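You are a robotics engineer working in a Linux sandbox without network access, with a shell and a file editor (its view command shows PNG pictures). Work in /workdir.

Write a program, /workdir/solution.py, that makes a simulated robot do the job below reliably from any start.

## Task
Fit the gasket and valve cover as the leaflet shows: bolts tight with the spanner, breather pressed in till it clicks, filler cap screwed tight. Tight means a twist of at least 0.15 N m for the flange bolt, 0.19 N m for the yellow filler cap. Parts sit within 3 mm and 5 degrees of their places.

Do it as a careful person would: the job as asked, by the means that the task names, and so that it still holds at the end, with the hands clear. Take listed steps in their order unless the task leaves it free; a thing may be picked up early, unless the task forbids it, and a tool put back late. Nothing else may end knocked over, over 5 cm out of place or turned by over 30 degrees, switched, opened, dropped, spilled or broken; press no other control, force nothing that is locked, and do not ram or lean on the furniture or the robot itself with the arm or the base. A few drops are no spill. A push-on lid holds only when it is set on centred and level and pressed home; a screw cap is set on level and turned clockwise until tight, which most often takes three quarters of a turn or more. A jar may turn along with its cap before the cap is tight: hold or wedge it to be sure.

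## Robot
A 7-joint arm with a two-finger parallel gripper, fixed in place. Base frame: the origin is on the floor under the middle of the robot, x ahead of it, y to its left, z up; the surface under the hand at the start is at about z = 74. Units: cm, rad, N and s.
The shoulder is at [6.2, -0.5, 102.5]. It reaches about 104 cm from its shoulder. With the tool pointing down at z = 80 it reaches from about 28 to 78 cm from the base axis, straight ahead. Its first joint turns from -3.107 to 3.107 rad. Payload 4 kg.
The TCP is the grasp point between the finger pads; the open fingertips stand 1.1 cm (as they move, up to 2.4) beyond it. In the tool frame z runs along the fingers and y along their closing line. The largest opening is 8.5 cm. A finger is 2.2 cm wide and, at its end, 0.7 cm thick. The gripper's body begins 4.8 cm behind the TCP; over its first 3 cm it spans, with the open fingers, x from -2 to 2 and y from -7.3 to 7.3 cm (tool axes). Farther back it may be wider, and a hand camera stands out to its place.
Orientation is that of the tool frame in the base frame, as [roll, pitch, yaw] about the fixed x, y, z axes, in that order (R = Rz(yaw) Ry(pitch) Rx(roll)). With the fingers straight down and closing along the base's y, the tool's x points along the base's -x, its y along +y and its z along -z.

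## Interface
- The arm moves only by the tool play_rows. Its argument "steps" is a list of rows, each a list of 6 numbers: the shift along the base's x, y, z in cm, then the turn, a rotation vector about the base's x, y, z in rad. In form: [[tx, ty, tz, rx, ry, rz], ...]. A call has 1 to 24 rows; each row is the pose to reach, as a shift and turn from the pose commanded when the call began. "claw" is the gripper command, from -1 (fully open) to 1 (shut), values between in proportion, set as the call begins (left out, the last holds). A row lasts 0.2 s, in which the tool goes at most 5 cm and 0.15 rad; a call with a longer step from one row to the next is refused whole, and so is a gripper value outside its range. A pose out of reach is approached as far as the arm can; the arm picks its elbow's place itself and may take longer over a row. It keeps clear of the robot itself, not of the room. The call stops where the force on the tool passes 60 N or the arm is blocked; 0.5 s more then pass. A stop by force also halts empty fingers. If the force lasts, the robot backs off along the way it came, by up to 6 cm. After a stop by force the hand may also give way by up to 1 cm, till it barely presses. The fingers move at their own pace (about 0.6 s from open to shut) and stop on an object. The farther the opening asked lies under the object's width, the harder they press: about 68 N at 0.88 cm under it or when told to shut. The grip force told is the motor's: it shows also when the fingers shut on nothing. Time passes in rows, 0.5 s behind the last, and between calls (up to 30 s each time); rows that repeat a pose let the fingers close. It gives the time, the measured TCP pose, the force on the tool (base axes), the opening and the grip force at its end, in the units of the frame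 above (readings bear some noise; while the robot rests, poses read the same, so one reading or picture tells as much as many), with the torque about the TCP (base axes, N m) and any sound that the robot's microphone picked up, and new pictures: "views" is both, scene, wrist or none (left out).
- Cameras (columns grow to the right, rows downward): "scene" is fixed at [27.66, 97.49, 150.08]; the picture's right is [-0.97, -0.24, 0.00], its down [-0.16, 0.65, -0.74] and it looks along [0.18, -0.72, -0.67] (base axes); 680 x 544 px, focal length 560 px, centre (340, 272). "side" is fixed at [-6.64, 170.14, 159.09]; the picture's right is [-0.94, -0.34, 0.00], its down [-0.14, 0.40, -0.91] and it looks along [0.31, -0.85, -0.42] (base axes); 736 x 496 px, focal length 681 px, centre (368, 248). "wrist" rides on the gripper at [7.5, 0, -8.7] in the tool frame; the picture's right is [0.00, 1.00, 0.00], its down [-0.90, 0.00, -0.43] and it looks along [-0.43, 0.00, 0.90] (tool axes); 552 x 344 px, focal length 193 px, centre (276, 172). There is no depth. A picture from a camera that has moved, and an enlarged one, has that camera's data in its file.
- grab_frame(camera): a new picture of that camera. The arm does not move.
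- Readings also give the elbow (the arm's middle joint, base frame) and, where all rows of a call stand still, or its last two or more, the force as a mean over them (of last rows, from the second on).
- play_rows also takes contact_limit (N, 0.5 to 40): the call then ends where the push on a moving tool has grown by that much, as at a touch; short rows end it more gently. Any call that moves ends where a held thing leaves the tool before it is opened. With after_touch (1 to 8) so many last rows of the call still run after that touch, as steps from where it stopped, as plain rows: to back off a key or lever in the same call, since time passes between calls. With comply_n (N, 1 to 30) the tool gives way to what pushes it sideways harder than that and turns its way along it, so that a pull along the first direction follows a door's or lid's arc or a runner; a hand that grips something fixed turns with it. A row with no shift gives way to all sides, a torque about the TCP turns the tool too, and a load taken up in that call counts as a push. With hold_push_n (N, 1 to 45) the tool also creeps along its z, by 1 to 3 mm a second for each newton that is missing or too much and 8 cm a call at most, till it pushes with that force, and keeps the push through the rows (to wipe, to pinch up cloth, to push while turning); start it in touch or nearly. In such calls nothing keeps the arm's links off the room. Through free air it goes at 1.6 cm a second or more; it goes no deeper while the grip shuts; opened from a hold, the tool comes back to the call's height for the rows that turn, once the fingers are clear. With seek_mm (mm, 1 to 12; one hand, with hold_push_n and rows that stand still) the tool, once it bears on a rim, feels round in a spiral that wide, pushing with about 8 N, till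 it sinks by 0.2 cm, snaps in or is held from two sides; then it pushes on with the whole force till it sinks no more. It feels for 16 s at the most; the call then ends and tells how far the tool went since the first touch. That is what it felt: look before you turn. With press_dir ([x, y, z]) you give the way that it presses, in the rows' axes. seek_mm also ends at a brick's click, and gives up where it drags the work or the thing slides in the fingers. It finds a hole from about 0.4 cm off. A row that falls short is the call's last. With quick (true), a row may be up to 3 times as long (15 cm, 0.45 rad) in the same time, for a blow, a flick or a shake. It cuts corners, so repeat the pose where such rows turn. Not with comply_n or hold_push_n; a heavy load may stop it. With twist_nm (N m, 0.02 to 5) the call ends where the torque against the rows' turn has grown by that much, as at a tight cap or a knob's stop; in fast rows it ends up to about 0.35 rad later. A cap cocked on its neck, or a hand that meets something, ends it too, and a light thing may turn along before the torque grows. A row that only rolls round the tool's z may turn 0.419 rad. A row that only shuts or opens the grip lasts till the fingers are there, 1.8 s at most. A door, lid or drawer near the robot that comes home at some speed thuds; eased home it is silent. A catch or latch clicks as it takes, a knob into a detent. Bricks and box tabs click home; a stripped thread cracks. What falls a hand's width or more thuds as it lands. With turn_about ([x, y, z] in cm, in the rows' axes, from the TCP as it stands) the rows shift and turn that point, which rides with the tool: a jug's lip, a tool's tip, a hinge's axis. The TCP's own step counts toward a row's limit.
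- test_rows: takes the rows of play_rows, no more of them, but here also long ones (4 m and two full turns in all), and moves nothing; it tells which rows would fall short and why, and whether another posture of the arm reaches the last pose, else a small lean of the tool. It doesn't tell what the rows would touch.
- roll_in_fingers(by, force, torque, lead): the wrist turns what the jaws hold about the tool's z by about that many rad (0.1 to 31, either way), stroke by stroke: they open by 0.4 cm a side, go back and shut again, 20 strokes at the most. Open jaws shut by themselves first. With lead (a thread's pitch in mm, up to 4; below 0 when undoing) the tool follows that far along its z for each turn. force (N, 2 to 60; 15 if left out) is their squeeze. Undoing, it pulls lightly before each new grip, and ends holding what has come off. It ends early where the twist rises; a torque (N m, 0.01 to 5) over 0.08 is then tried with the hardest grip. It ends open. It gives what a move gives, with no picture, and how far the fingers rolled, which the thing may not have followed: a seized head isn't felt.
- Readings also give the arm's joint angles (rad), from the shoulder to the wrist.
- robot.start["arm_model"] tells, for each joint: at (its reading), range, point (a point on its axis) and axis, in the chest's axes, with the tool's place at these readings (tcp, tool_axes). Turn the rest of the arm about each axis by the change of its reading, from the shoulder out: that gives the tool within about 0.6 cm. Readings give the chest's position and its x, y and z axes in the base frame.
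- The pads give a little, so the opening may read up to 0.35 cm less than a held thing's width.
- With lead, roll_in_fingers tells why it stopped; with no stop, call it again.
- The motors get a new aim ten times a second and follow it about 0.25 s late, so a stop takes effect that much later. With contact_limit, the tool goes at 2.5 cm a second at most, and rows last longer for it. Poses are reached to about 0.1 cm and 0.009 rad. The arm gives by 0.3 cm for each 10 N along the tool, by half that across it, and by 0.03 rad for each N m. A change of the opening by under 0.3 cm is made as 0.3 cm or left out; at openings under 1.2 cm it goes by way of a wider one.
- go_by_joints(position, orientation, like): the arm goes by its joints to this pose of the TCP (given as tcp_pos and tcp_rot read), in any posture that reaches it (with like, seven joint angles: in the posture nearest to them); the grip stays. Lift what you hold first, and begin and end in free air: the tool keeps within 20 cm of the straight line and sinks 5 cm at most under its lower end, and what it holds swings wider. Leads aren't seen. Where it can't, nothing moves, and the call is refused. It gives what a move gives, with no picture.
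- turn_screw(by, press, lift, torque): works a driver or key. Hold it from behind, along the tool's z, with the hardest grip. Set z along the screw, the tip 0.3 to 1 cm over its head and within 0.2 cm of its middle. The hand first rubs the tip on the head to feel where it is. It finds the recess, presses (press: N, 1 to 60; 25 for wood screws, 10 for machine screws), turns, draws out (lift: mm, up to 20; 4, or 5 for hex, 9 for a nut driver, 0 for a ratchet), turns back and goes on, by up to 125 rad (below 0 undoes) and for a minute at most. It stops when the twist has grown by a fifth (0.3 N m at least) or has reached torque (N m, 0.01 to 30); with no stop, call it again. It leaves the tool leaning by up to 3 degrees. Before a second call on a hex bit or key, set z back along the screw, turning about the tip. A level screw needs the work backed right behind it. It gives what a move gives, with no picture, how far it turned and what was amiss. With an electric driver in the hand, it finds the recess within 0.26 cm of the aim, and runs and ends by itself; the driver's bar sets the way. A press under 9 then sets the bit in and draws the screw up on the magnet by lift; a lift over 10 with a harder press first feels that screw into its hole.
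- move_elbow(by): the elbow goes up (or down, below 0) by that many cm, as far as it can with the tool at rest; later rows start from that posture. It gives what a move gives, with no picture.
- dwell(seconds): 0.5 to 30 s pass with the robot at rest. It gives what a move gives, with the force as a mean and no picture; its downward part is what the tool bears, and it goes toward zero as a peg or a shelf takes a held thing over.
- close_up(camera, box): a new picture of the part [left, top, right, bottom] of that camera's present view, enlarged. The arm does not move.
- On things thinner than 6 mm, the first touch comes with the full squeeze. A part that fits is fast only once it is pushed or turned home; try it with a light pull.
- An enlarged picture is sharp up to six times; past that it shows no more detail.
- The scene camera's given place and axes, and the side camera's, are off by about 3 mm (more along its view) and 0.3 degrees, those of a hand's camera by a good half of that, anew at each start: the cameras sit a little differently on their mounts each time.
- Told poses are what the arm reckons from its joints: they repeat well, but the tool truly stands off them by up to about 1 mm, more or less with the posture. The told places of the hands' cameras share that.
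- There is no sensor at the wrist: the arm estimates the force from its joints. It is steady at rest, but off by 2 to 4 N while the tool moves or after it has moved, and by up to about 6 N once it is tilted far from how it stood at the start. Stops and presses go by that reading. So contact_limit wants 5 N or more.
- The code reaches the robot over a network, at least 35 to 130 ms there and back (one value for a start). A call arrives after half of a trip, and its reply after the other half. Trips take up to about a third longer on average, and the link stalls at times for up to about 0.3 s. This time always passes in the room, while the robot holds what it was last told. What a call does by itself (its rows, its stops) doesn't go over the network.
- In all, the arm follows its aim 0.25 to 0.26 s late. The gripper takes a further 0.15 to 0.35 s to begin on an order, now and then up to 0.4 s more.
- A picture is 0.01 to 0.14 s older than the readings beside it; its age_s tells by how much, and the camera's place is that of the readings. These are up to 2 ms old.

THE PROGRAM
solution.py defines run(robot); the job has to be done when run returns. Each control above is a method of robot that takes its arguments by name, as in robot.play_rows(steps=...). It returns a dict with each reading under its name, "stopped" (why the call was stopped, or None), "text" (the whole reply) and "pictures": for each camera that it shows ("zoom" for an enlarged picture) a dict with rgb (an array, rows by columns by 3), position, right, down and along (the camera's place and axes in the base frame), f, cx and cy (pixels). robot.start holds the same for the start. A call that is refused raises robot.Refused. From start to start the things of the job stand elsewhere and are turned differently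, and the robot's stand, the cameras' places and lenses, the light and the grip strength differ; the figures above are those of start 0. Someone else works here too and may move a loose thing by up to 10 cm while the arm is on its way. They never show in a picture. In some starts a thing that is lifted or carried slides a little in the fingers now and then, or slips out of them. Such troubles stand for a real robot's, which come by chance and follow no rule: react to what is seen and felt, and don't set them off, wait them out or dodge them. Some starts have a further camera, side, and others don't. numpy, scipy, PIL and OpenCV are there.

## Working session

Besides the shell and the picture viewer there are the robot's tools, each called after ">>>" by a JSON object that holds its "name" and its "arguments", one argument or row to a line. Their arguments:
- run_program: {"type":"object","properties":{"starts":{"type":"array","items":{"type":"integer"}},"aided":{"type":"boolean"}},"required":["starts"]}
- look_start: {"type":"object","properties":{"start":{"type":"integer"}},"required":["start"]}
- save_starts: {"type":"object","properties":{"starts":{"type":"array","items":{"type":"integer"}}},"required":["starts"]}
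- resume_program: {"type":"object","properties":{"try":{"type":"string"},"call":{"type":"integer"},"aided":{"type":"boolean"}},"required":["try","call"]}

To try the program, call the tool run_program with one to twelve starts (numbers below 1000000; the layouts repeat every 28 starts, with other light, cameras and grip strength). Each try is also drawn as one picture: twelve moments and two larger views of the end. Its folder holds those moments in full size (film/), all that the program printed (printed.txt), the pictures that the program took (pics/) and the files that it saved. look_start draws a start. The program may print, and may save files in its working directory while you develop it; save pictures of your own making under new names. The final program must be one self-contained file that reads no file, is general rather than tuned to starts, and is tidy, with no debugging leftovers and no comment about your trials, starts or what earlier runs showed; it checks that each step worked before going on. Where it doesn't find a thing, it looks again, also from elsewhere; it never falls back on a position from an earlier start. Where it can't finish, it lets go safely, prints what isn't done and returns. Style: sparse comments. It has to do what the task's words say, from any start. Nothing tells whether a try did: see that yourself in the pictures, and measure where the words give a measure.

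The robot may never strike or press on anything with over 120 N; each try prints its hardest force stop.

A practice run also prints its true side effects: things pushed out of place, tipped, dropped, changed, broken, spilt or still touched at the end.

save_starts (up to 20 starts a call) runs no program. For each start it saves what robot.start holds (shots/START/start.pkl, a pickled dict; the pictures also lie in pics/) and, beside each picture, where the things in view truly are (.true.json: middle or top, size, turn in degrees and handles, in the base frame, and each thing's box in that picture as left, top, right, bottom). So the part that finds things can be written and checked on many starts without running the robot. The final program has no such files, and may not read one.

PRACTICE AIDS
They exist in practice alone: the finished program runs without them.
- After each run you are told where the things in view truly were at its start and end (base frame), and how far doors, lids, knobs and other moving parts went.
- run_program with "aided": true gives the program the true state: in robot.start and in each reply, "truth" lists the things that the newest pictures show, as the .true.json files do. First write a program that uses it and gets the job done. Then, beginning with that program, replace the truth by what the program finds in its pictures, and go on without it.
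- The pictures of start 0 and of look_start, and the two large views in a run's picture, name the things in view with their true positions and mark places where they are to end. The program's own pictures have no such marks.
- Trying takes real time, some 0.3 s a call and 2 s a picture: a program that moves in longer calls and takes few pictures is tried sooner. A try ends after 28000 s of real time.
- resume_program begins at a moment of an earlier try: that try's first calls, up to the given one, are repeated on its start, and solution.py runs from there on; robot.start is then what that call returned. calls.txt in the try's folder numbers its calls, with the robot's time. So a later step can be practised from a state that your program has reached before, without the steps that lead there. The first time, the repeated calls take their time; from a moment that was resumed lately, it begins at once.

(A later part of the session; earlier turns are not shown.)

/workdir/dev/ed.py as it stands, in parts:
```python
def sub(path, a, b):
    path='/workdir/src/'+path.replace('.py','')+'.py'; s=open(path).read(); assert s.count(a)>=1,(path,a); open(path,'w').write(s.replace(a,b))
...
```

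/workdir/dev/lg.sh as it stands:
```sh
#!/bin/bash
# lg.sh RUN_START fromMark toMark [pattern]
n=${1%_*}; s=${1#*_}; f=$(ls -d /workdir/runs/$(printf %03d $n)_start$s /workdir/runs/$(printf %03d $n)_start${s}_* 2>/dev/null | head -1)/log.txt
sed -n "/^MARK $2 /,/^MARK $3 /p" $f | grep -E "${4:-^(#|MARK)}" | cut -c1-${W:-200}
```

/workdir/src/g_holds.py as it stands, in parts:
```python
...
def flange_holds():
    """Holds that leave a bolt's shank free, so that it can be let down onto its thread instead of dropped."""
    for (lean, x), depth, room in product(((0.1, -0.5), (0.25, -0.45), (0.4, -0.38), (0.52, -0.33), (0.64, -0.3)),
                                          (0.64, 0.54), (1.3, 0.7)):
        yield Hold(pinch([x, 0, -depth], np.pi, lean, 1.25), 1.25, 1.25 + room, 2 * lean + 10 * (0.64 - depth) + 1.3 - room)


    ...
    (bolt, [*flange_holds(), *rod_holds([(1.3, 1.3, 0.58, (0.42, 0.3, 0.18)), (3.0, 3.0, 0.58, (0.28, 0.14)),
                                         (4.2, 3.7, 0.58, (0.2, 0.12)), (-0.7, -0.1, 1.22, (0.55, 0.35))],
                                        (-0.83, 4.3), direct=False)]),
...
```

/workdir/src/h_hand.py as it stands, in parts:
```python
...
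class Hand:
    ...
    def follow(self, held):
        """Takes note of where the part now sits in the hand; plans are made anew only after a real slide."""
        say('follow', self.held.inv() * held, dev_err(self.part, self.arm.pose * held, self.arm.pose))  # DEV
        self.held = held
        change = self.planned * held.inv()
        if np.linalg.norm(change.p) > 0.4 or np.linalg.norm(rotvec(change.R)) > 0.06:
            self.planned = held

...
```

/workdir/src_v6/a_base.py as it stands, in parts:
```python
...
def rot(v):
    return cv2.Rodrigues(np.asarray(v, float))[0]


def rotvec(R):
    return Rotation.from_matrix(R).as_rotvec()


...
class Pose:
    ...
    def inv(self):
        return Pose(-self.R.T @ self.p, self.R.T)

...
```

View /workdir/dev/v.png

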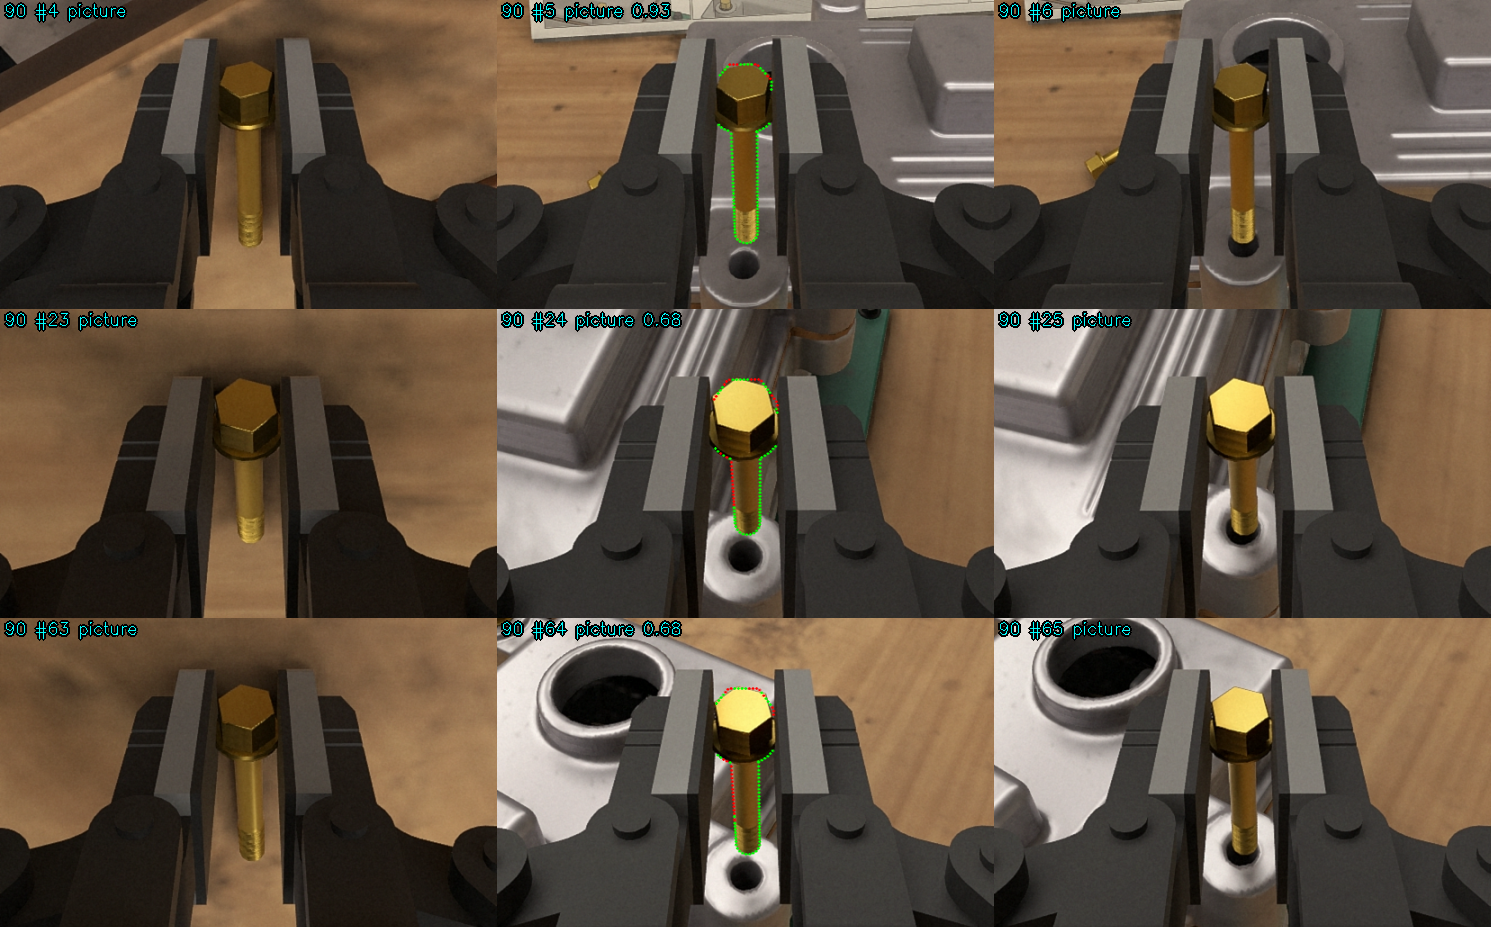

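```bash
cd /workdir; cat > /tmp/e.py <<'E'
exec(open('/workdir/dev/ed.py').read())
sub('g_holds.py',"lean, 1.25), 1.25, 1.25 + room,","lean, 1.32), 1.32, 1.32 + room,")
sub('g_holds.py',"(-0.7, -0.1, 1.22,","(-0.7, -0.1, 1.32,")
sub('h_hand.py','''        self.held = held
        change = self.planned * held.inv()
''','''        self.held = held * Pose(R=rot(X * rotvec(held.R.T @ self.held.R) * self.part.round))
        change = self.planned * self.held.inv()
''')
E
python3 /tmp/e.py; for s in 86 88 90; do W=190 dev/lg.sh 32_$s 2 2r '.' | sed -n '/^# grasp/,/PRINT/p' | grep -v PIC; done; grep -H "PRINT.*gasket slipped" runs/0[0-3]*/log.txt | cut -c6-20 | tr '\n' ' '
```

```text
# grasp gasket 0 0 3.0 <[-4.72, 4.3, 2.29] [127.3, -127.3, 0.0]>
# hover <[0.03, -0.03, 0.0] [0.0, 0.0, -0.0]> 0.88
48 117.1 play {'contact_limit': 10} [61.3, -21.14, 77.65] [3.142, 0.0, -1.571] F [1.7, 1.1, -0.2] T [-0.09, 0.32, 0.15] o 2.96 0.0   settle/grasp q [-0.353, 0.939, 0.03, 1.269, -0.031, 0.934
49 118.7 play {'claw': 0.76} [61.31, -21.14, 77.67] [3.142, 0.0, -1.571] F [1.7, 1.1, 0.0] T [-0.14, 0.32, 0.15] o 1.32 19.3  ['mean force: [1.7, 1.07, -0.02]'] grip/grasp q [-0.353, 0.939, 
50 121.1 play {'contact_limit': 25} [61.34, -21.1, 81.68] [3.142, 0.0, -1.571] F [0.0, 0.1, 0.7] T [0.0, 0.15, 0.02] o 1.32 19.3   lift/grasp q [-0.349, 0.883, 0.037, 1.243, -0.033, 1.018, -
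51 122.8 play {} [61.39, -21.12, 91.76] [3.142, 0.0, -1.571] F [0.6, 0.0, 0.3] T [-0.03, 0.18, 0.02] o 1.32 19.0   lift/go q [-0.342, 0.773, 0.051, 1.117, -0.037, 1.253, -1.18]
52 125.5 go_b {} [62.21, 9.52, 94.09] [3.14, 0.0, -1.571] F [1.0, 0.3, 1.5] T [0.12, 0.16, 0.18] o 0.92 0.1 the held thing left the tool ['stopped: the held thing left the tool; the commande
PRINT lay the gasket: the gasket slipped out of the fingers
# grasp gasket 1 0 3.0 <[-4.72, -4.3, 2.29] [127.3, 127.3, 0.0]>
# hover <[0.03, 0.07, 0.0] [0.0, 0.0, -0.1]> 0.87
46 113.1 play {'contact_limit': 10} [56.18, -24.88, 77.69] [3.14, 0.0, 1.571] F [2.8, -0.9, 0.1] T [-0.03, 0.25, 0.06] o 3.0 0.0   settle/grasp q [-0.478, 0.878, -0.028, 1.414, 0.026, 0.85, 
47 114.6 play {'claw': 0.76} [56.18, -24.88, 77.7] [3.14, 0.0, 1.571] F [2.6, -0.9, -0.6] T [-0.05, 0.23, 0.06] o 1.32 24.4  ['mean force: [2.62, -0.82, -0.21]'] grip/grasp q [-0.478, 0.878,
48 117.0 play {'contact_limit': 25} [56.25, -24.85, 81.67] [3.14, 0.0, 1.571] F [2.4, -1.6, -3.7] T [0.18, 0.21, -0.05] o 1.32 25.2   lift/grasp q [-0.48, 0.819, -0.033, 1.388, 0.03, 0.935, 
49 118.7 play {} [56.21, -24.81, 91.77] [3.14, 0.0, 1.571] F [1.5, -1.3, -3.2] T [-0.04, 0.1, -0.09] o 1.32 24.3   lift/go q [-0.487, 0.696, -0.049, 1.269, 0.033, 1.175, 2.007]
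50 120.8 go_b {} [58.48, 0.67, 93.73] [3.14, -0.007, 1.578] F [1.8, 1.0, -2.2] T [-0.03, 0.05, 0.0] o 0.89 0.0 the held thing left the tool ['stopped: the held thing left the tool; the comma
PRINT lay the gasket: the gasket slipped out of the fingers
# grasp gasket 1 0 3.0 <[-4.72, -4.3, 2.29] [127.3, 127.3, 0.0]>
# hover <[-0.0, -0.01, 0.0] [0.0, 0.0, -0.0]> 0.91
43 111.6 play {'contact_limit': 10} [46.24, -4.88, 77.65] [3.14, 0.002, 1.573] F [0.4, -0.1, 0.0] T [-0.23, 0.03, -0.09] o 3.04 0.0   settle/grasp q [-0.143, 0.646, -0.03, 1.991, 0.038, 0.50
44 113.2 play {'claw': 0.76} [46.24, -4.88, 77.66] [3.14, 0.002, 1.573] F [0.5, -0.1, 0.2] T [-0.25, 0.04, -0.09] o 1.32 13.5  ['mean force: [0.47, -0.14, 0.09]'] grip/grasp q [-0.143, 0.646
45 115.5 play {'contact_limit': 25} [46.24, -4.85, 81.71] [3.138, 0.002, 1.573] F [0.6, 0.1, -1.2] T [-0.11, 0.23, -0.05] o 1.03 0.0 stopped in row 6: the held thing left the tool  lift/gras
PRINT lay the gasket: the gasket slipped out of the fingers
024_start12/log 024_start12/log 027_start35/log 027_start41/log 027_start44/log 029_start77/log 032_start86/log 032_start88/log 032_start90/log 
```

```bash
cd /workdir; W=190 dev/lg.sh 32_88 2r 2rr '^(#|PIC|MARK)' | cut -c1-150; python dev/pv.py 32_88 25-31 -c 4 -k 0.75 2>&1 | cut -c1-200
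```

```text
MARK 2r 51 lay the gasket cpu 37
PIC 26 wrist ['overviews', 'search', 'locate', 'locate']
PIC 27 wrist ['overviews', 'search', 'locate', 'locate']
PIC 28 wrist ['overviews', 'search', 'locate', 'locate']
# search gasket 3 0.2 <[68.82, 5.76, 79.4] [3.7, 45.3, 3.8]> gas?
PIC 29 wrist ['pictures', 'measure', 'search', 'locate']
PIC 30 wrist ['pictures', 'measure', 'search', 'locate']
# measure gasket 1 0.95 0.0 gas?
PIC 31 wrist ['pictures', 'measure', 'search', 'locate']
PIC 32 wrist ['pictures', 'measure', 'search', 'locate']
# measure gasket 2 0.93 0.0 gas?
# rest 8.34 True gas?
# aside gasket 0 False [6.85, -4.11, 5.82]
MARK stuck 65 lay the gasket cpu 49
# TROUBLE lay the gasket the gasket cannot be reached
MARK 2rr 66 lay the gasket cpu 52
```

View /workdir/dev/v.png

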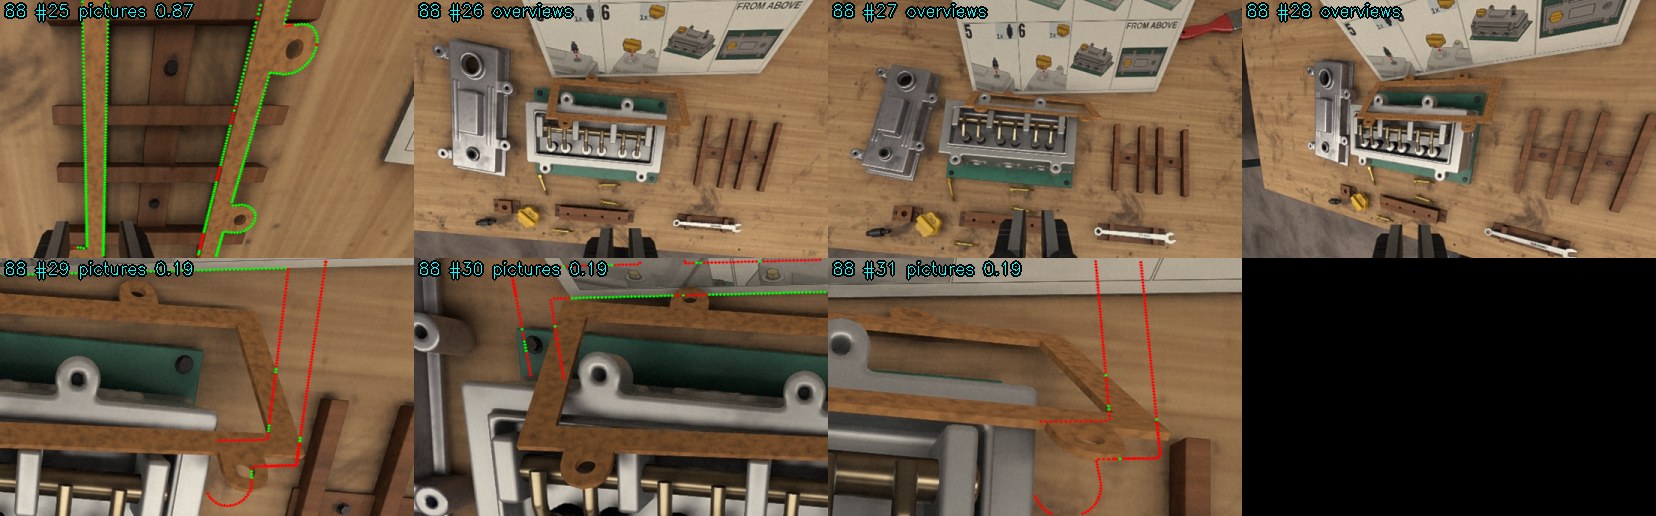

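```bash
cd /workdir; W=235 dev/lg.sh 32_87 3 3rrr '.' | grep -v "^PIC" | cut -c1-235 | head -50; grep "^PIC" runs/032_start87/log.txt | sed -n '36,60p' | awk '{print $2,$4}' | tr -d "[',\n"
```

```text
MARK 3 64 lay the cover cpu 38
65 152.5 go_b {} [62.08, 47.35, 92.06] [-3.136, -0.292, 0.703] F [-0.2, -0.7, -0.1] T [0.04, -0.13, 0.18] o 2.05 0.1   swing/go q [0.696, 0.927, 0.002, 0.836, -0.009, 1.087, 0.01]
# measure cover 1 0.75 0.0 cov?
68 155.8 go_b {} [67.05, 41.58, 89.89] [-2.623, -0.267, 0.592] F [-0.4, 1.5, 0.0] T [-0.31, -0.15, 0.08] o 2.05 0.1   swing/go q [0.368, 1.101, -0.012, 0.653, -0.574, 1.3, 0.422]
# measure cover 2 0.68 0.0 cov?
# rest 0.25 True cov?
# aside cover 24 True [1.71, 28.04, -0.0]
71 172.2 play {'claw': -0.46} [67.03, 41.61, 89.91] [-2.625, -0.267, 0.592] F [-0.3, 1.5, 0.4] T [-0.35, -0.13, 0.09] o 6.19 0.1  ['mean force: [-0.25, 1.41, 0.41]'] grip/grasp q [0.368, 1.101, -0.01, 0.653, -0.574, 1.3, 0.422]
72 181.5 go_b {} [68.72, 52.88, 88.98] [-3.14, 0.419, -1.899] F [-0.9, -0.2, -0.1] T [0.03, -0.28, 0.17] o 6.19 0.1   swing/go q [0.609, 1.269, 0.012, 0.23, -0.264, 1.307, -2.482]
73 182.7 play {} [68.73, 52.88, 84.0] [-3.14, 0.419, -1.899] F [0.5, 1.5, 0.1] T [-0.37, 0.07, 0.11] o 6.19 0.1   go/go q [0.609, 1.271, 0.003, 0.387, -0.269, 1.154, -2.44]
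# grasp cover 12 1.26 6.2 <[0.0, 0.12, 5.98] [114.0, 114.0, -24.2]>
# hover <[-0.2, 0.2, 0.0] [0.0, 0.0, 0.7]> 0.02
PRINT lay the cover: the cover is no longer where it was
# TROUBLE lay the cover the cover is no longer where it was
76 185.2 play {'contact_limit': 25} [68.67, 52.85, 86.99] [-3.14, 0.419, -1.899] F [-0.7, 0.5, -2.0] T [-0.1, -0.31, 0.14] o 6.19 0.1   let_go/attempt q [0.609, 1.258, 0.009, 0.319, -0.265, 1.23, -2.461]
MARK 3r 76 lay the cover cpu 54
77 193.4 go_b {} [62.1, 47.36, 92.06] [-3.136, -0.29, 0.696] F [0.3, 0.5, -0.2] T [-0.36, 0.05, 0.04] o 6.19 0.2   swing/go q [0.691, 0.93, -0.016, 0.829, 0.009, 1.093, -0.003]
# measure cover 1 0.03 0.0 cov?
80 196.6 go_b {} [67.11, 41.56, 90.04] [-2.623, -0.269, 0.592] F [-1.0, 1.6, -1.0] T [-0.21, -0.2, 0.05] o 6.19 0.0   swing/go q [0.365, 1.098, -0.017, 0.654, -0.571, 1.299, 0.422]
# measure cover 2 0.03 0.0 cov?
83 200.3 go_b {} [62.15, 47.42, 90.05] [-3.138, -0.186, 0.703] F [-0.5, -0.1, -2.2] T [-0.14, -0.28, 0.19] o 6.19 0.1   swing/go q [0.695, 1.049, -0.012, 0.616, 0.007, 1.29, 0.003]
84 202.9 go_b {} [57.26, 53.29, 90.04] [2.625, -0.265, 0.808] F [-1.2, 1.4, -2.5] T [-0.42, -0.6, 0.05] o 6.19 0.0   swing/go q [1.035, 1.103, 0.028, 0.641, 0.557, 1.306, -0.412]
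# measure cover 3 0.56 0.15 cov?
# rest 0.1 True cov?
# aside cover 24 True [11.09, 30.41, 0.0]
87 234.4 play {'claw': -0.46} [57.26, 53.3, 90.05] [2.625, -0.265, 0.806] F [-1.6, 1.2, -2.3] T [-0.37, -0.62, 0.04] o 6.19 0.1  ['mean force: [-1.58, 1.11, -2.22]'] grip/grasp q [1.035, 1.103, 0.028, 0.639, 0.557, 1.307, -0.41]
88 237.4 go_b {} [67.61, 54.07, 89.43] [3.038, -0.4, 1.016] F [-2.3, 0.1, -1.2] T [-0.27, -0.54, 0.09] o 6.19 0.0   swing/go q [0.721, 1.14, 0.04, 0.503, -0.061, 1.089, 0.3]
89 240.3 go_b {} [77.96, 54.77, 88.81] [-3.138, -0.836, 1.19] F [-2.1, 0.5, -1.1] T [-0.27, -0.41, -0.36] o 6.19 0.1   swing/go q [0.469, 1.307, -0.073, 0.391, -0.604, 0.864, 0.988]
90 241.5 play {} [77.97, 54.79, 83.78] [-3.14, -0.836, 1.19] F [-0.5, 1.2, 1.1] T [-0.4, -0.22, -0.01] o 6.19 0.1   go/go q [0.473, 1.36, -0.056, 0.433, -0.675, 0.792, 1.072]
# grasp cover 23 2.51 6.2 <[0.0, 0.58, 5.77] [98.9, -98.9, 44.0]>
# hover <[-0.02, 0.07, 0.0] [0.0, 0.0, 0.1]> 0.58
93 244.2 play {'contact_limit': 10} [77.96, 54.71, 79.74] [-3.138, -0.834, 1.19] F [-0.2, 0.5, 1.2] T [-0.52, -0.26, 0.15] o 6.19 0.1   settle/grasp q [0.466, 1.414, -0.082, 0.438, -0.686, 0.745, 1.122]
94 246.9 play {'claw': 1.0} [77.93, 54.74, 79.78] [-3.14, -0.838, 1.194] F [0.5, 0.8, 1.7] T [-0.7, 0.29, 0.29] o 4.0 65.8  ['mean force: [-0.47, 0.93, 1.32]'] grip/grasp q [0.466, 1.414, -0.086, 0.442, -0.688, 0.745, 1.129]
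95 249.9 play {'contact_limit': 25} [77.26, 54.36, 80.13] [-3.103, -0.806, 1.166] F [-0.8, -0.3, -3.0] T [-0.04, -0.42, 0.08] o 4.0 65.4 stopped in row 6: the arm was blocked  lift/grasp q [0.468, 1.398, -0.073, 0.442, -0.663, 0.785, 1
96 252.7 play {'contact_limit': 25} [77.2, 54.4, 79.89] [-3.114, -0.812, 1.171] F [-1.1, 2.1, -4.6] T [-0.5, -0.26, -0.13] o 4.0 65.2 stopped in row 6: the arm was blocked  lift/grasp q [0.466, 1.391, -0.089, 0.469, -0.658, 0.756, 1.09
97 255.6 play {'contact_limit': 25} [77.27, 54.3, 79.94] [-3.098, -0.806, 1.16] F [-1.6, -0.3, -2.8] T [0.06, -0.81, -0.19] o 4.0 65.3 stopped in row 6: the arm was blocked  lift/grasp q [0.464, 1.401, -0.091, 0.438, -0.644, 0.784, 1.0
98 258.5 play {'contact_limit': 25} [77.16, 54.37, 79.88] [-3.107, -0.806, 1.166] F [-0.1, 1.0, -4.3] T [-0.33, -0.17, 0.12] o 4.0 64.8 stopped in row 6: the arm was blocked  lift/grasp q [0.464, 1.396, -0.101, 0.456, -0.635, 0.766, 1.
99 261.4 play {'contact_limit': 25} [77.14, 54.28, 79.87] [-3.105, -0.805, 1.168] F [-0.4, 0.9, -3.9] T [-0.52, -0.18, 0.0] o 4.0 66.0 stopped in row 6: the arm was blocked  lift/grasp q [0.461, 1.396, -0.11, 0.454, -0.625, 0.771, 1.07
100 264.5 play {} [75.26, 53.34, 81.51] [-2.983, -0.691, 1.084] F [0.2, 0.4, -3.8] T [0.05, -0.25, 0.3] o 4.0 65.6 stopped in row 8: the arm was blocked  lift/go q [0.475, 1.419, -0.061, 0.276, -0.543, 1.019, 0.86]
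101 266.5 play {} [74.97, 53.14, 81.66] [-2.978, -0.67, 1.079] F [0.2, 0.6, -4.1] T [-0.02, -0.2, 0.19] o 4.0 65.6 stopped in row 7: the arm was blocked  lift/go q [0.476, 1.426, -0.07, 0.244, -0.508, 1.054, 0.826]
102 268.4 play {} [75.01, 53.23, 81.39] [-2.975, -0.681, 1.079] F [-0.3, 1.2, -4.2] T [-0.11, -0.54, 0.03] o 4.0 65.8 stopped in row 7: the arm was blocked  lift/go q [0.471, 1.421, -0.099, 0.271, -0.494, 1.028, 0.843]
103 270.4 play {} [74.91, 53.25, 81.46] [-2.971, -0.676, 1.078] F [-1.0, 0.7, -3.6] T [-0.06, -0.53, -0.2] o 4.0 65.4 stopped in row 7: the arm was blocked  lift/go q [0.471, 1.435, -0.113, 0.236, -0.471, 1.052, 0.827]
104 272.4 play {} [74.97, 53.07, 81.49] [-2.965, -0.669, 1.073] F [-0.1, 0.5, -5.7] T [-0.14, -0.35, 0.05] o 4.0 65.7 stopped in row 7: the arm was blocked  lift/go q [0.469, 1.443, -0.126, 0.209, -0.452, 1.073, 0.812]
105 275.5 go_b {} [72.64, 34.37, 96.78] [3.099, -0.464, 0.761] F [-0.4, -0.1, -6.0] T [-0.39, -0.04, 0.12] o 4.0 64.9   swing/go q [0.349, 0.829, -0.195, 0.965, 0.059, 0.899, 0.278]
106 277.9 go_b {} [68.35, 14.63, 97.92] [2.819, -0.513, 0.613] F [-0.5, 2.2, -5.2] T [-0.29, -0.19, -0.01] o 4.0 64.9   swing/go q [0.147, 0.513, -0.243, 1.599, 0.597, 0.534, -0.239]
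107 280.8 go_b {} [63.82, -5.19, 98.68] [2.787, -0.724, 0.435] F [-0.3, 0.0, -7.7] T [-0.34, -0.17, 0.16] o 4.0 65.4   swing/go q [-0.194, 0.332, -0.115, 2.012, 1.136, 0.021, -0.73]
# refused it found no way there; nothing moved [-0.19, 0.33, -0.12, 2.01, 1.14, 0.02, -0.73] [-0.69, 0.39, 0.0, 1.91, 1.82, -0.51, -1.34]
108 286.3 play {'contact_limit': 25} [64.96, -13.04, 100.19] [2.864, -0.829, 0.309] F [-1.1, 2.3, -7.2] T [-0.39, -0.12, -0.1] o 4.0 64.8   swing/go q [-0.499, 0.367, -0.23, 1.972, 1.311, -0.12, -0.853]
109 292.5 play {'contact_limit': 25} [62.88, -20.4, 100.63] [3.004, -0.865, 0.148] F [-0.7, 1.3, -7.7] T [-0.46, -0.03, -0.16] o 4.0 65.2   swing/go q [-0.714, 0.387, -0.234, 1.93, 1.696, -0.291, -1.206]
110 296.7 play {'contact_limit': 25} [59.5, -25.06, 99.84] [-3.14, -0.836, 0.002] F [-1.4, -0.4, -7.3] T [-0.15, -0.02, 0.04] o 4.0 64.9   swing/go q [-0.787, 0.396, -0.127, 1.899, 1.881, -0.469, -1.391]
36 pictures37 pictures38 pictures39 pictures40 pictures41 pictures42 pictures43 pictures44 pictures45 pictures46 pictures47 pictures48 pictures49 pictures50 pictures51 pictures52 pictures53 pictures54 pictures55 pictures56 overviews57 overviews58 overviews59 pictures60 pictures
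```

```bash
cd /workdir; W=235 dev/lg.sh 32_87 3 3rrrr '.' | grep -v "^PIC" | cut -c1-215 | sed -n '51,64p'; W=150 dev/lg.sh 32_87 3rr 3rrr '^(#|MARK)' | head -24;  python dev/pv.py 32_87 48-59 -c 4 -k 0.75 2>&1 | cut -c1-200
```

```text
111 298.9 play {} [59.64, -25.27, 84.67] [3.138, -0.885, 0.002] F [-4.4, 1.5, 5.2] T [-0.16, -1.19, 0.0] o 4.0 64.1   go/go q [-0.756, 0.735, -0.07, 2.056, 0.958, -0.611, -0.332]
PRINT lay the cover: the arm did not reach its pose
# TROUBLE lay the cover the arm did not reach its pose
112 301.0 play {'contact_limit': 25} [59.43, -25.05, 86.84] [3.14, -0.839, 0.0] F [0.3, -0.2, -6.8] T [-0.3, -0.03, 0.11] o 4.0 63.8   let_go/attempt q [-0.785, 0.665, -0.133, 2.032, 1.086, -0.483, -0.48]
113 305.6 play {} [59.44, -25.06, 96.86] [3.14, -0.841, 0.0] F [-1.7, 0.2, -7.8] T [-0.15, -0.29, 0.06] o 4.0 64.1   lift/go q [-0.834, 0.452, -0.194, 1.946, 1.691, -0.41, -1.164]
114 308.1 go_b {} [61.68, -4.08, 97.47] [2.883, -0.712, 0.248] F [-1.2, 0.7, -7.5] T [-0.41, -0.13, 0.21] o 4.0 64.6   swing/go q [-0.232, 0.323, -0.244, 2.049, 1.388, 0.152, -1.147]
115 310.4 go_b {} [63.97, 16.98, 98.32] [2.766, -0.632, 0.346] F [0.1, -1.4, -8.4] T [-0.11, -0.07, 0.29] o 4.0 64.9   swing/go q [0.347, 0.476, -0.246, 1.738, 1.093, 0.681, -1.114]
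116 312.9 go_b {} [66.22, 37.94, 99.05] [2.845, -0.639, 0.197] F [-0.3, -1.2, -6.9] T [-0.06, -0.16, -0.04] o 4.0 64.7   swing/go q [0.737, 0.794, -0.155, 1.082, 0.843, 1.079, -1.075]
117 316.7 go_b {} [68.51, 58.95, 99.57] [3.136, -0.834, 0.005] F [-0.8, 0.3, -6.5] T [-0.32, -0.22, 0.21] o 4.0 64.9   swing/go q [0.976, 1.25, -0.024, 0.175, 0.728, 1.258, -1.042]
118 319.0 play {} [68.51, 59.15, 84.92] [3.138, -0.861, 0.002] F [-2.3, -0.8, 1.9] T [-0.55, -0.6, 0.1] o 4.0 64.5   go/go q [1.005, 1.307, 0.086, 0.532, 0.796, 0.941, -1.368]
119 321.6 play {} [68.48, 59.15, 84.9] [3.138, -0.864, 0.002] F [-2.2, -1.1, 2.1] T [-0.5, -0.62, 0.08] o 4.0 64.7  ['mean force: [-2.2, -0.98, 2.05]'] go/go q [1.007, 1.306, 0.087, 0.538, 0.798, 0.937, -1.374]
120 323.1 play {'contact_limit': 8} [68.82, 59.17, 84.62] [3.135, -0.894, 0.002] F [-1.9, -0.5, -5.4] T [-0.22, -0.47, -0.1] o 4.0 64.8 stopped in row 4: the force on the tool changed by as much as was asked  let_go
121 324.7 play {'claw': -0.27} [68.83, 59.22, 84.58] [3.136, -0.887, 0.0] F [-2.7, 0.8, -4.9] T [-0.21, -0.42, -0.08] o 5.44 0.0  ['mean force: [-2.24, 0.39, -4.8]'] grip/release q [1.014, 1.318, 0.11, 0.538, 0.808,
122 327.1 play {'contact_limit': 25} [68.68, 59.29, 88.67] [3.138, -0.885, 0.0] F [-2.7, -0.1, -4.4] T [-0.29, -0.54, -0.03] o 5.44 0.1   release/let_go q [1.012, 1.269, 0.094, 0.515, 0.787, 0.976, -1.339]
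MARK 3rr 122 lay the cover cpu 93
# measure cover 1 0.04 0.0 cov?
# measure cover 2 0.02 0.0 cov?
# measure cover 3 0.23 0.29 cov?
# search cover 3 0.35 <[74.61, 55.99, 76.68] [-0.8, -5.5, 108.9]> cov?
# measure cover 1 0.32 0.0 cov?
# measure cover 2 0.24 0.0 cov?
# measure cover 3 0.25 0.22 cov?
# search cover 3 0.03 <[117.25, 47.65, 74.48] [-6.3, -0.3, -176.7]> cov?
# search cover 3 0.35 <[74.49, 55.97, 76.79] [0.6, -6.7, 108.9]> cov?
# measure cover 1 0.31 0.0 cov?
# measure cover 2 0.24 0.0 cov?
# measure cover 3 0.24 0.22 cov?
# search cover 3 0.03 <[118.18, 45.18, 74.31] [-3.4, -1.0, -179.4]> cov?
# search cover 3 0.24 <[73.71, 57.22, 74.29] [-0.9, -1.7, -54.7]> cov?
# measure cover 1 0.04 0.0 cov?
# measure cover 2 0.04 0.0 cov?
# measure cover 3 0.17 0.18 cov?
# search cover 3 0.0 <[81.69, 65.14, 84.25] [92.5, 6.1, 130.6]> cov?
# search cover 3 0.31 <[76.29, 54.89, 75.06] [-3.9, -3.5, 110.9]> cov?
# measure cover 1 0.36 0.0 cov?
# measure cover 2 0.23 0.0 cov?
# measure cover 3 0.22 0.21 cov?
# search cover 3 0.03 <[113.66, 53.77, 75.32] [-16.4, -0.7, -175.6]> cov?
```

View /workdir/dev/v.png

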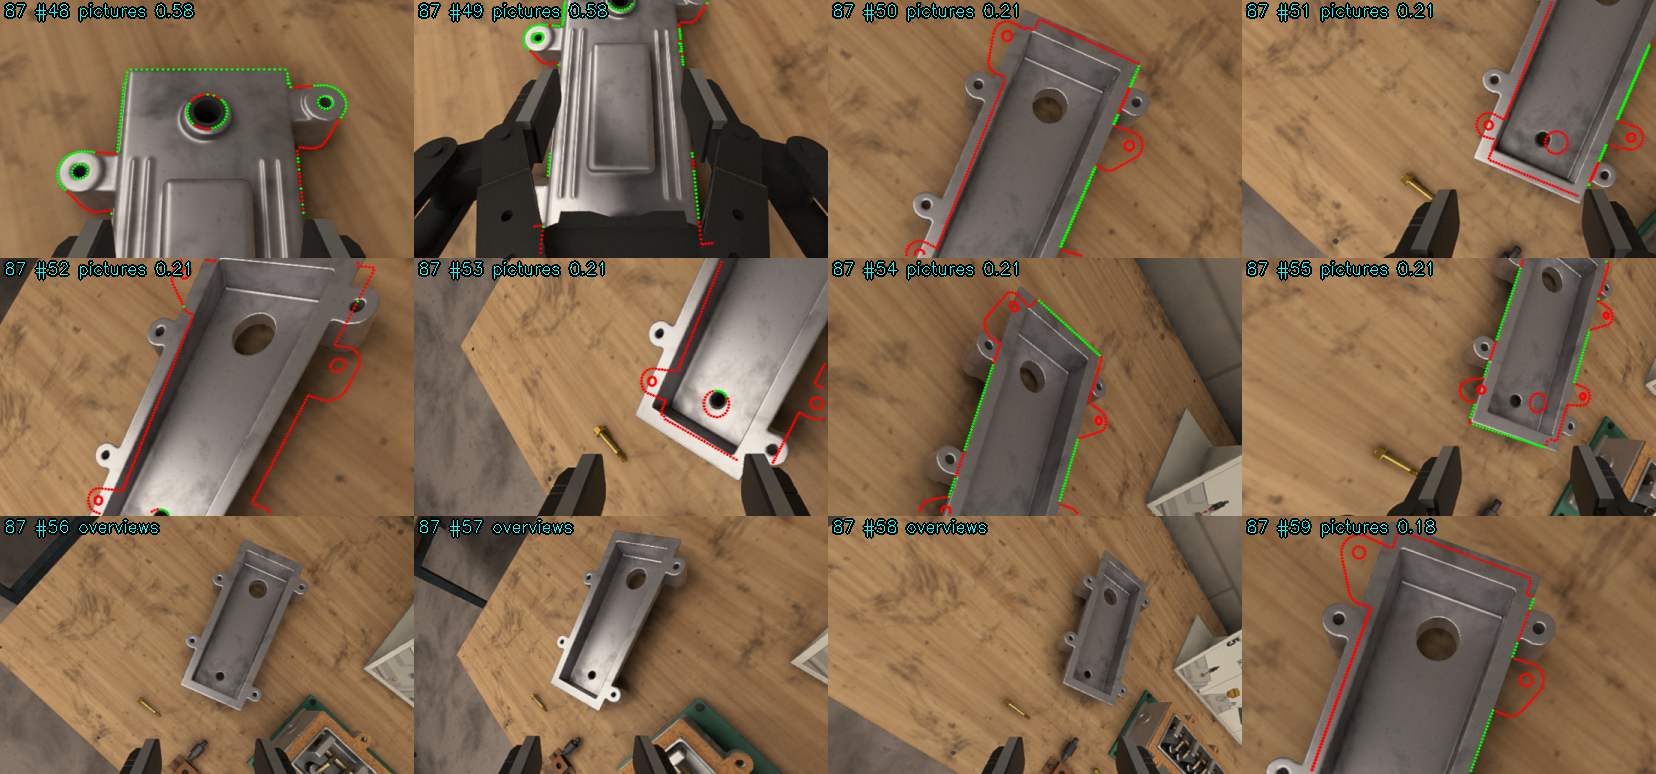

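```bash
cd /workdir; sed -n '/^def coloured/,/^def find_plate/p' src/e_see.py | head -70; grep -B3 -A1 "PRINT.*blocked" runs/032_start93/log.txt | cut -c1-330; grep -h "blocked" runs/032*/log.txt | grep -v "^PRINT\|^#" | awk '{print $3, $(NF-8)}' | sort | uniq -c
```

```text
def coloured(views, part, pose):
    """The share of a part's upper faces that shows its colour."""
    places = [view.project(pose(part.skin[part.normals[:, 2] > 0.9])) for view in views]
    return np.concatenate([lookup(part.cue(view.rgb), uv)[view.inside(uv)] for view, uv in zip(views, places)]).mean()


def lettering(views, pose):
    """What speaks for or against the filler cap lying so, by the dark print where it would bear its word."""
    word = pose * Pose([0, 1.3, 2.1])
    facing, view = max(((unit(view.pose.p - word.p) @ word.R[:, 2], view) for view in views), key=lambda v: v[0])
    red = view.plan(word, (0.9, 0.4), 0.03)[0][..., 0]
    return (facing > 0.6) * (min(np.mean(red < 0.6 * np.percentile(red, 75)), 0.3) - 0.12)


def identify(views, part, guesses, hiding):
    """The best fit of a part near any of the guesses, whichever way round it lies."""
    def best(poses, reach):
        fits = [Fit(views, part.shape, pose, part.askew, reach, hiding) for pose in poses]
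        return max(fits, key=lambda fit: fit.quality + (part is cap and lettering(views, fit.pose)))

    rough = best([twin for guess in guesses for twin in part.twins(guess)], 1.5 if part is cover else 0.6)
    return best(part.twins(rough.pose), 0.4)


def hexagon(view, middle, across):
    """The bearing of a corner of the level hexagon at middle."""
    step, half = 0.01, 1.0
    level = np.log(view.plan(Pose(middle), (half, half), step)[0] + 20.0)
    tensor = gaussian_filter((gradient(level, 1.4) ** 2).sum(2), 1.0)
    tensor = np.dstack([tensor.real, tensor.imag]).astype(np.float32)
    facing = np.repeat(np.pi / 6 + np.arange(6) * np.pi / 3, 9)
    points = (across / 2 + 1j * np.tile(np.linspace(-0.25, 0.25, 9), 6)) * np.exp(1j * facing)

    def clarity(centres, yaw, scale):
        at = (np.reshape(centres, (-1, 1)) + scale * points * np.exp(1j * yaw)) / step
        seen = sample(tensor, np.dstack([at.real, at.imag]) + round(half / step))
        edge = seen[..., 0] * np.cos(2 * (facing + yaw)) + seen[..., 1] * np.sin(2 * (facing + yaw))
        return np.log1p(np.sqrt(np.maximum(edge, 0)) / 0.015).mean(1)

    grid = np.arange(-0.04, 0.041, 0.02)
    centres = (grid + 1j * grid[:, None]).ravel()
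    tries = [(yaw, scale) for yaw in np.arange(0, np.pi / 3, 0.04) for scale in (0.97, 1.0, 1.03)]
    scores = np.array([clarity(centres, *t) for t in tries])
    k, c = np.unravel_index(scores.argmax(), scores.shape)
    x = np.r_[centres[c].real, centres[c].imag, tries[k]]
    return minimize(lambda x: -clarity(x[0] + 1j * x[1], *x[2:])[0], x, method="Nelder-Mead",
                    options=dict(initial_simplex=np.vstack([x, x + 0.012 * np.eye(4)]), xatol=5e-4)).x[2]
MARK 9 609 tighten bolt 2 cpu 83
# swing [0.64, 0.06, 4.8, 3.58]
610 1899.0 go_b {} [68.99, 27.7, 90.75] [2.866, 0.553, -2.29] F [-4.5, -1.6, 6.7] T [-0.24, 0.0, -0.02] o 1.05 75.4 the arm was blocked ['stopped: the arm was blocked; the commanded pose is now the measured one'] swing/go q [0.188, 0.853, 0.033, 1.18, -0.724, 0.981, -2.005]
PRINT tighten bolt 2: the arm was stopped on its way: the arm was blocked; the commanded pose is now the measured one
# TROUBLE tighten bolt 2 the arm was stopped on its way: the arm was blocked; the commanded pose is now the measured one
      1 go_b swing/go
      5 play lift/go
     10 play lift/grasp
```

```bash
cd /workdir; grep -B9 -A12 "PRINT.*blocked" runs/032_start93/log.txt | grep -v ^PIC | sed 's/the commanded pose is now the measured one//' | cut -c1-250; echo; grep -B12 -A3 "PRINT.*beside" runs/032_start85/log.txt | grep -v ^PIC | sed 's/the commanded pose is now the measured one//' | cut -c1-280; echo;  grep -B9 -A1 "PRINT.*brought" runs/032_start94/log.txt | grep -v ^PIC | cut -c1-250
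```

```text
605 1891.7 play {'twist_nm': 0.8} [67.99, 28.37, 88.24] [3.112, 0.651, -2.182] F [-2.7, 1.1, 0.2] T [-0.37, 0.07, 0.54] o 1.07 75.9  ['mean force: [-3.1, 1.08, 0.05]'] stroke/tighten q [0.237, 0.766, 0.009, 1.494, -0.908, 0.578, -1.7]
606 1892.9 play {'twist_nm': 0.8} [68.29, 28.15, 88.22] [3.11, 0.651, -2.264] F [-6.1, -0.8, 1.7] T [-0.1, 0.06, 0.52] o 1.07 75.5  ['mean force: [-6.17, -0.94, 1.53]'] stroke/tighten q [0.265, 0.752, 0.028, 1.524, -0.932, 0.52, -1.756]
# stroke [244.74, 230.0] [0.38, 0.67, 0.73]
607 1894.1 play {} [68.28, 28.17, 88.25] [3.11, 0.651, -2.217] F [-4.0, -0.8, 0.9] T [-0.08, -0.15, -0.34] o 1.05 75.6  ['mean force: [-4.16, -0.79, 0.75]'] stroke/tighten q [0.248, 0.763, 0.019, 1.501, -0.916, 0.56, -1.724]
608 1895.8 play {} [68.37, 28.28, 88.1] [3.112, 0.618, -2.22] F [-19.9, -22.0, 3.6] T [-0.54, 0.22, 0.12] o 1.05 75.9   tighten/f q [0.29, 0.77, 0.07, 1.468, -0.871, 0.593, -1.798]
609 1896.8 play {} [68.37, 28.29, 89.16] [3.101, 0.619, -2.225] F [-13.7, -17.6, -7.1] T [-0.35, 0.32, -0.15] o 1.05 75.5   tighten/f q [0.293, 0.756, 0.082, 1.456, -0.86, 0.623, -1.82]
MARK 9 609 tighten bolt 2 cpu 83
# swing [0.64, 0.06, 4.8, 3.58]
610 1899.0 go_b {} [68.99, 27.7, 90.75] [2.866, 0.553, -2.29] F [-4.5, -1.6, 6.7] T [-0.24, 0.0, -0.02] o 1.05 75.4 the arm was blocked ['stopped: the arm was blocked; '] swing/go q [0.188, 0.853, 0.033, 1.18, -0.724, 0.981, -2.005]
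PRINT tighten bolt 2: the arm was stopped on its way: the arm was blocked; 
# TROUBLE tighten bolt 2 the arm was stopped on its way: the arm was blocked; 
611 1900.9 play {'contact_limit': 25} [69.02, 27.79, 93.31] [2.866, 0.558, -2.286] F [1.2, -2.2, 0.5] T [0.03, 0.45, -0.2] o 1.05 75.6   let_go/attempt q [0.192, 0.827, 0.042, 1.148, -0.71, 1.028, -2.039]
612 1903.6 go_b {} [61.83, 6.4, 92.49] [2.929, 0.552, -1.899] F [1.4, -0.9, -0.5] T [-0.06, 0.27, -0.26] o 1.05 75.6   swing/go q [-0.19, 0.785, -0.002, 1.246, -0.586, 1.321, -1.44]
613 1906.1 go_b {} [54.55, -14.91, 91.68] [3.14, 0.599, -1.573] F [0.5, -0.1, -0.1] T [-0.15, 0.29, -0.2] o 1.05 75.7   swing/go q [-0.593, 0.808, -0.007, 1.237, -0.485, 1.473, -0.841]
614 1907.7 play {} [54.54, -14.85, 81.69] [3.138, 0.599, -1.573] F [0.6, -2.2, 0.6] T [0.07, 0.24, -0.05] o 1.05 75.8   go/go q [-0.593, 0.942, -0.009, 1.314, -0.503, 1.283, -0.74]
# sight 0.27
# follow <[0.01, -0.04, -2.68] [-0.4, 27.5, -0.5]> spa?
617 1910.3 play {'contact_limit': 10} [54.59, -13.43, 78.55] [-3.138, 0.124, -1.565] F [0.2, -1.6, -0.4] T [0.11, 0.16, -0.33] o 1.05 75.8   settle/steer q [-0.237, 0.791, 0.176, 1.599, -0.33, 0.829, -0.969]
618 1911.3 play {} [54.47, -13.34, 78.55] [-3.138, 0.126, -1.566] F [1.6, -1.3, -0.5] T [0.02, 0.3, -0.35] o 1.05 75.7   settle/steer q [-0.237, 0.789, 0.175, 1.604, -0.332, 0.827, -0.967]
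619 1912.3 play {} [54.57, -13.48, 78.63] [-3.138, 0.126, -1.566] F [-0.4, -1.9, -0.5] T [0.22, 0.07, -0.27] o 1.05 75.5   settle/steer q [-0.239, 0.791, 0.176, 1.599, -0.33, 0.833, -0.967]

520 1574.8 play {'twist_nm': 0.8} [70.65, 30.31, 88.92] [3.129, 0.101, -2.019] F [-0.5, 0.5, -0.7] T [-0.09, -0.07, -0.04] o 1.05 84.7  ['mean force: [-0.93, 0.43, -0.62]'] stroke/tighten q [0.429, 1.117, 0.119, 0.492, -0.185, 1.47, -2.388]
521 1576.0 play {'twist_nm': 0.8} [71.1, 30.12, 88.91] [3.13, 0.101, -2.098] F [0.5, 1.0, -0.3] T [-0.25, -0.08, 0.05] o 1.05 84.2  ['mean force: [0.6, 1.19, -0.1]'] stroke/tighten q [0.429, 1.124, 0.133, 0.478, -0.192, 1.473, -2.461]
522 1577.2 play {'twist_nm': 0.8} [71.48, 29.87, 88.89] [3.131, 0.101, -2.185] F [0.0, -0.2, -1.2] T [-0.01, -0.04, 0.03] o 1.05 84.6  ['mean force: [-0.27, 0.12, -0.51]'] stroke/tighten q [0.429, 1.127, 0.147, 0.469, -0.199, 1.471, -2.545]
523 1578.4 play {'twist_nm': 0.8} [71.81, 29.58, 88.94] [3.131, 0.101, -2.264] F [0.0, 0.1, 0.5] T [-0.31, 0.0, 0.02] o 1.05 84.8  ['mean force: [-0.13, 0.05, 0.39]'] stroke/tighten q [0.429, 1.129, 0.161, 0.464, -0.204, 1.47, -2.616]
524 1579.6 play {'twist_nm': 0.8} [72.14, 29.27, 88.91] [3.131, 0.101, -2.349] F [-1.0, -0.8, -0.3] T [-0.12, -0.13, -0.02] o 1.05 84.7  ['mean force: [-0.82, -0.84, -0.27]'] stroke/tighten q [0.429, 1.131, 0.176, 0.461, -0.211, 1.468, -2.698]
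# stroke [240.0, 240.0] [0.09, 0.08, -0.05, 0.08, -0.01, 0.01, 0.08, 0.08, -0.0, 0.05, 0.02, 0.02, -0.01]
525 1580.8 play {} [72.07, 29.32, 88.93] [3.131, 0.101, -2.332] F [-0.2, -0.1, 0.4] T [-0.1, -0.11, -0.05] o 1.05 85.1  ['mean force: [-0.26, -0.14, 0.45]'] stroke/tighten q [0.429, 1.129, 0.173, 0.464, -0.209, 1.468, -2.681]
526 1582.5 play {} [72.91, 30.89, 88.95] [3.131, 0.099, -2.332] F [2.0, 0.1, 0.7] T [-0.17, 0.25, 0.19] o 1.05 84.4   tighten/f q [0.429, 1.229, 0.176, 0.239, -0.216, 1.59, -2.723]
# sight 0.84
# follow <[-0.15, 0.01, -0.53] [0.0, 5.4, 0.1]> spa?
528 1583.7 play {} [72.89, 30.87, 88.96] [3.129, 0.084, -2.333] F [0.0, -0.2, 2.4] T [-0.13, -0.09, 0.04] o 1.05 84.6  ['out of reach, approached as far as the arm can: row 1 (row 1: joint 4 at its end (1 is at the shoulder); short by 0.2 cm and 0.07 rad)'] tighten/f q [0.415, 1.
PRINT tighten bolt 4: the spanner was stopped beside the bolt
# TROUBLE tighten bolt 4 the spanner was stopped beside the bolt
529 1585.2 play {'contact_limit': 25} [72.68, 30.9, 90.49] [3.133, 0.089, -2.334] F [0.0, -0.4, -1.3] T [-0.09, -0.07, -0.02] o 1.05 84.8  ['out of reach, approached as far as the arm can: row 2 (row 2: joint 4 at its end (1 is at the shoulder); short by 1.6 cm and 0.0 rad)'] let
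530 1586.7 play {} [69.98, 29.55, 95.48] [3.131, 0.086, -2.334] F [0.6, 1.6, -1.1] T [-0.36, 0.12, 0.1] o 1.05 84.4   lift/go q [0.471, 1.07, 0.339, 0.393, -0.347, 1.627, -2.679]

# stroke [129.29, 85.0] [0.26, 0.39, 0.53, 0.58]
574 1663.7 play {} [75.83, 15.85, 89.21] [3.1, 0.192, 2.054] F [-0.4, 1.9, -1.2] T [-0.22, -0.13, -0.19] o 1.05 79.0  ['mean force: [-0.31, 1.36, -1.06]'] stroke/tighten q [0.286, 1.11, -0.058, 0.515, 0.236, 1.445, 1.728]
575 1665.4 play {} [77.08, 14.57, 89.35] [3.1, 0.192, 2.054] F [-1.2, 2.2, -2.0] T [-0.38, -0.35, 0.01] o 1.05 78.7   tighten/f q [0.267, 1.154, -0.058, 0.412, 0.232, 1.497, 1.763]
# swing [1.88, 0.06, 2.71, 1.48]
576 1667.2 go_b {} [75.59, 13.65, 90.91] [3.12, 0.185, 1.832] F [-1.5, 0.4, 0.1] T [0.09, -0.36, -0.04] o 1.05 78.3   swing/go q [0.269, 1.171, -0.03, 0.321, 0.211, 1.628, 1.569]
# sight 0.83
# follow <[-0.02, 0.07, -0.29] [-0.0, 2.9, 0.5]> spa?
# swing [1.67, 0.22, 3.14, 1.92]
PRINT tighten bolt 4: the spanner cannot be brought to its place
# TROUBLE tighten bolt 4 the spanner cannot be brought to its place
```

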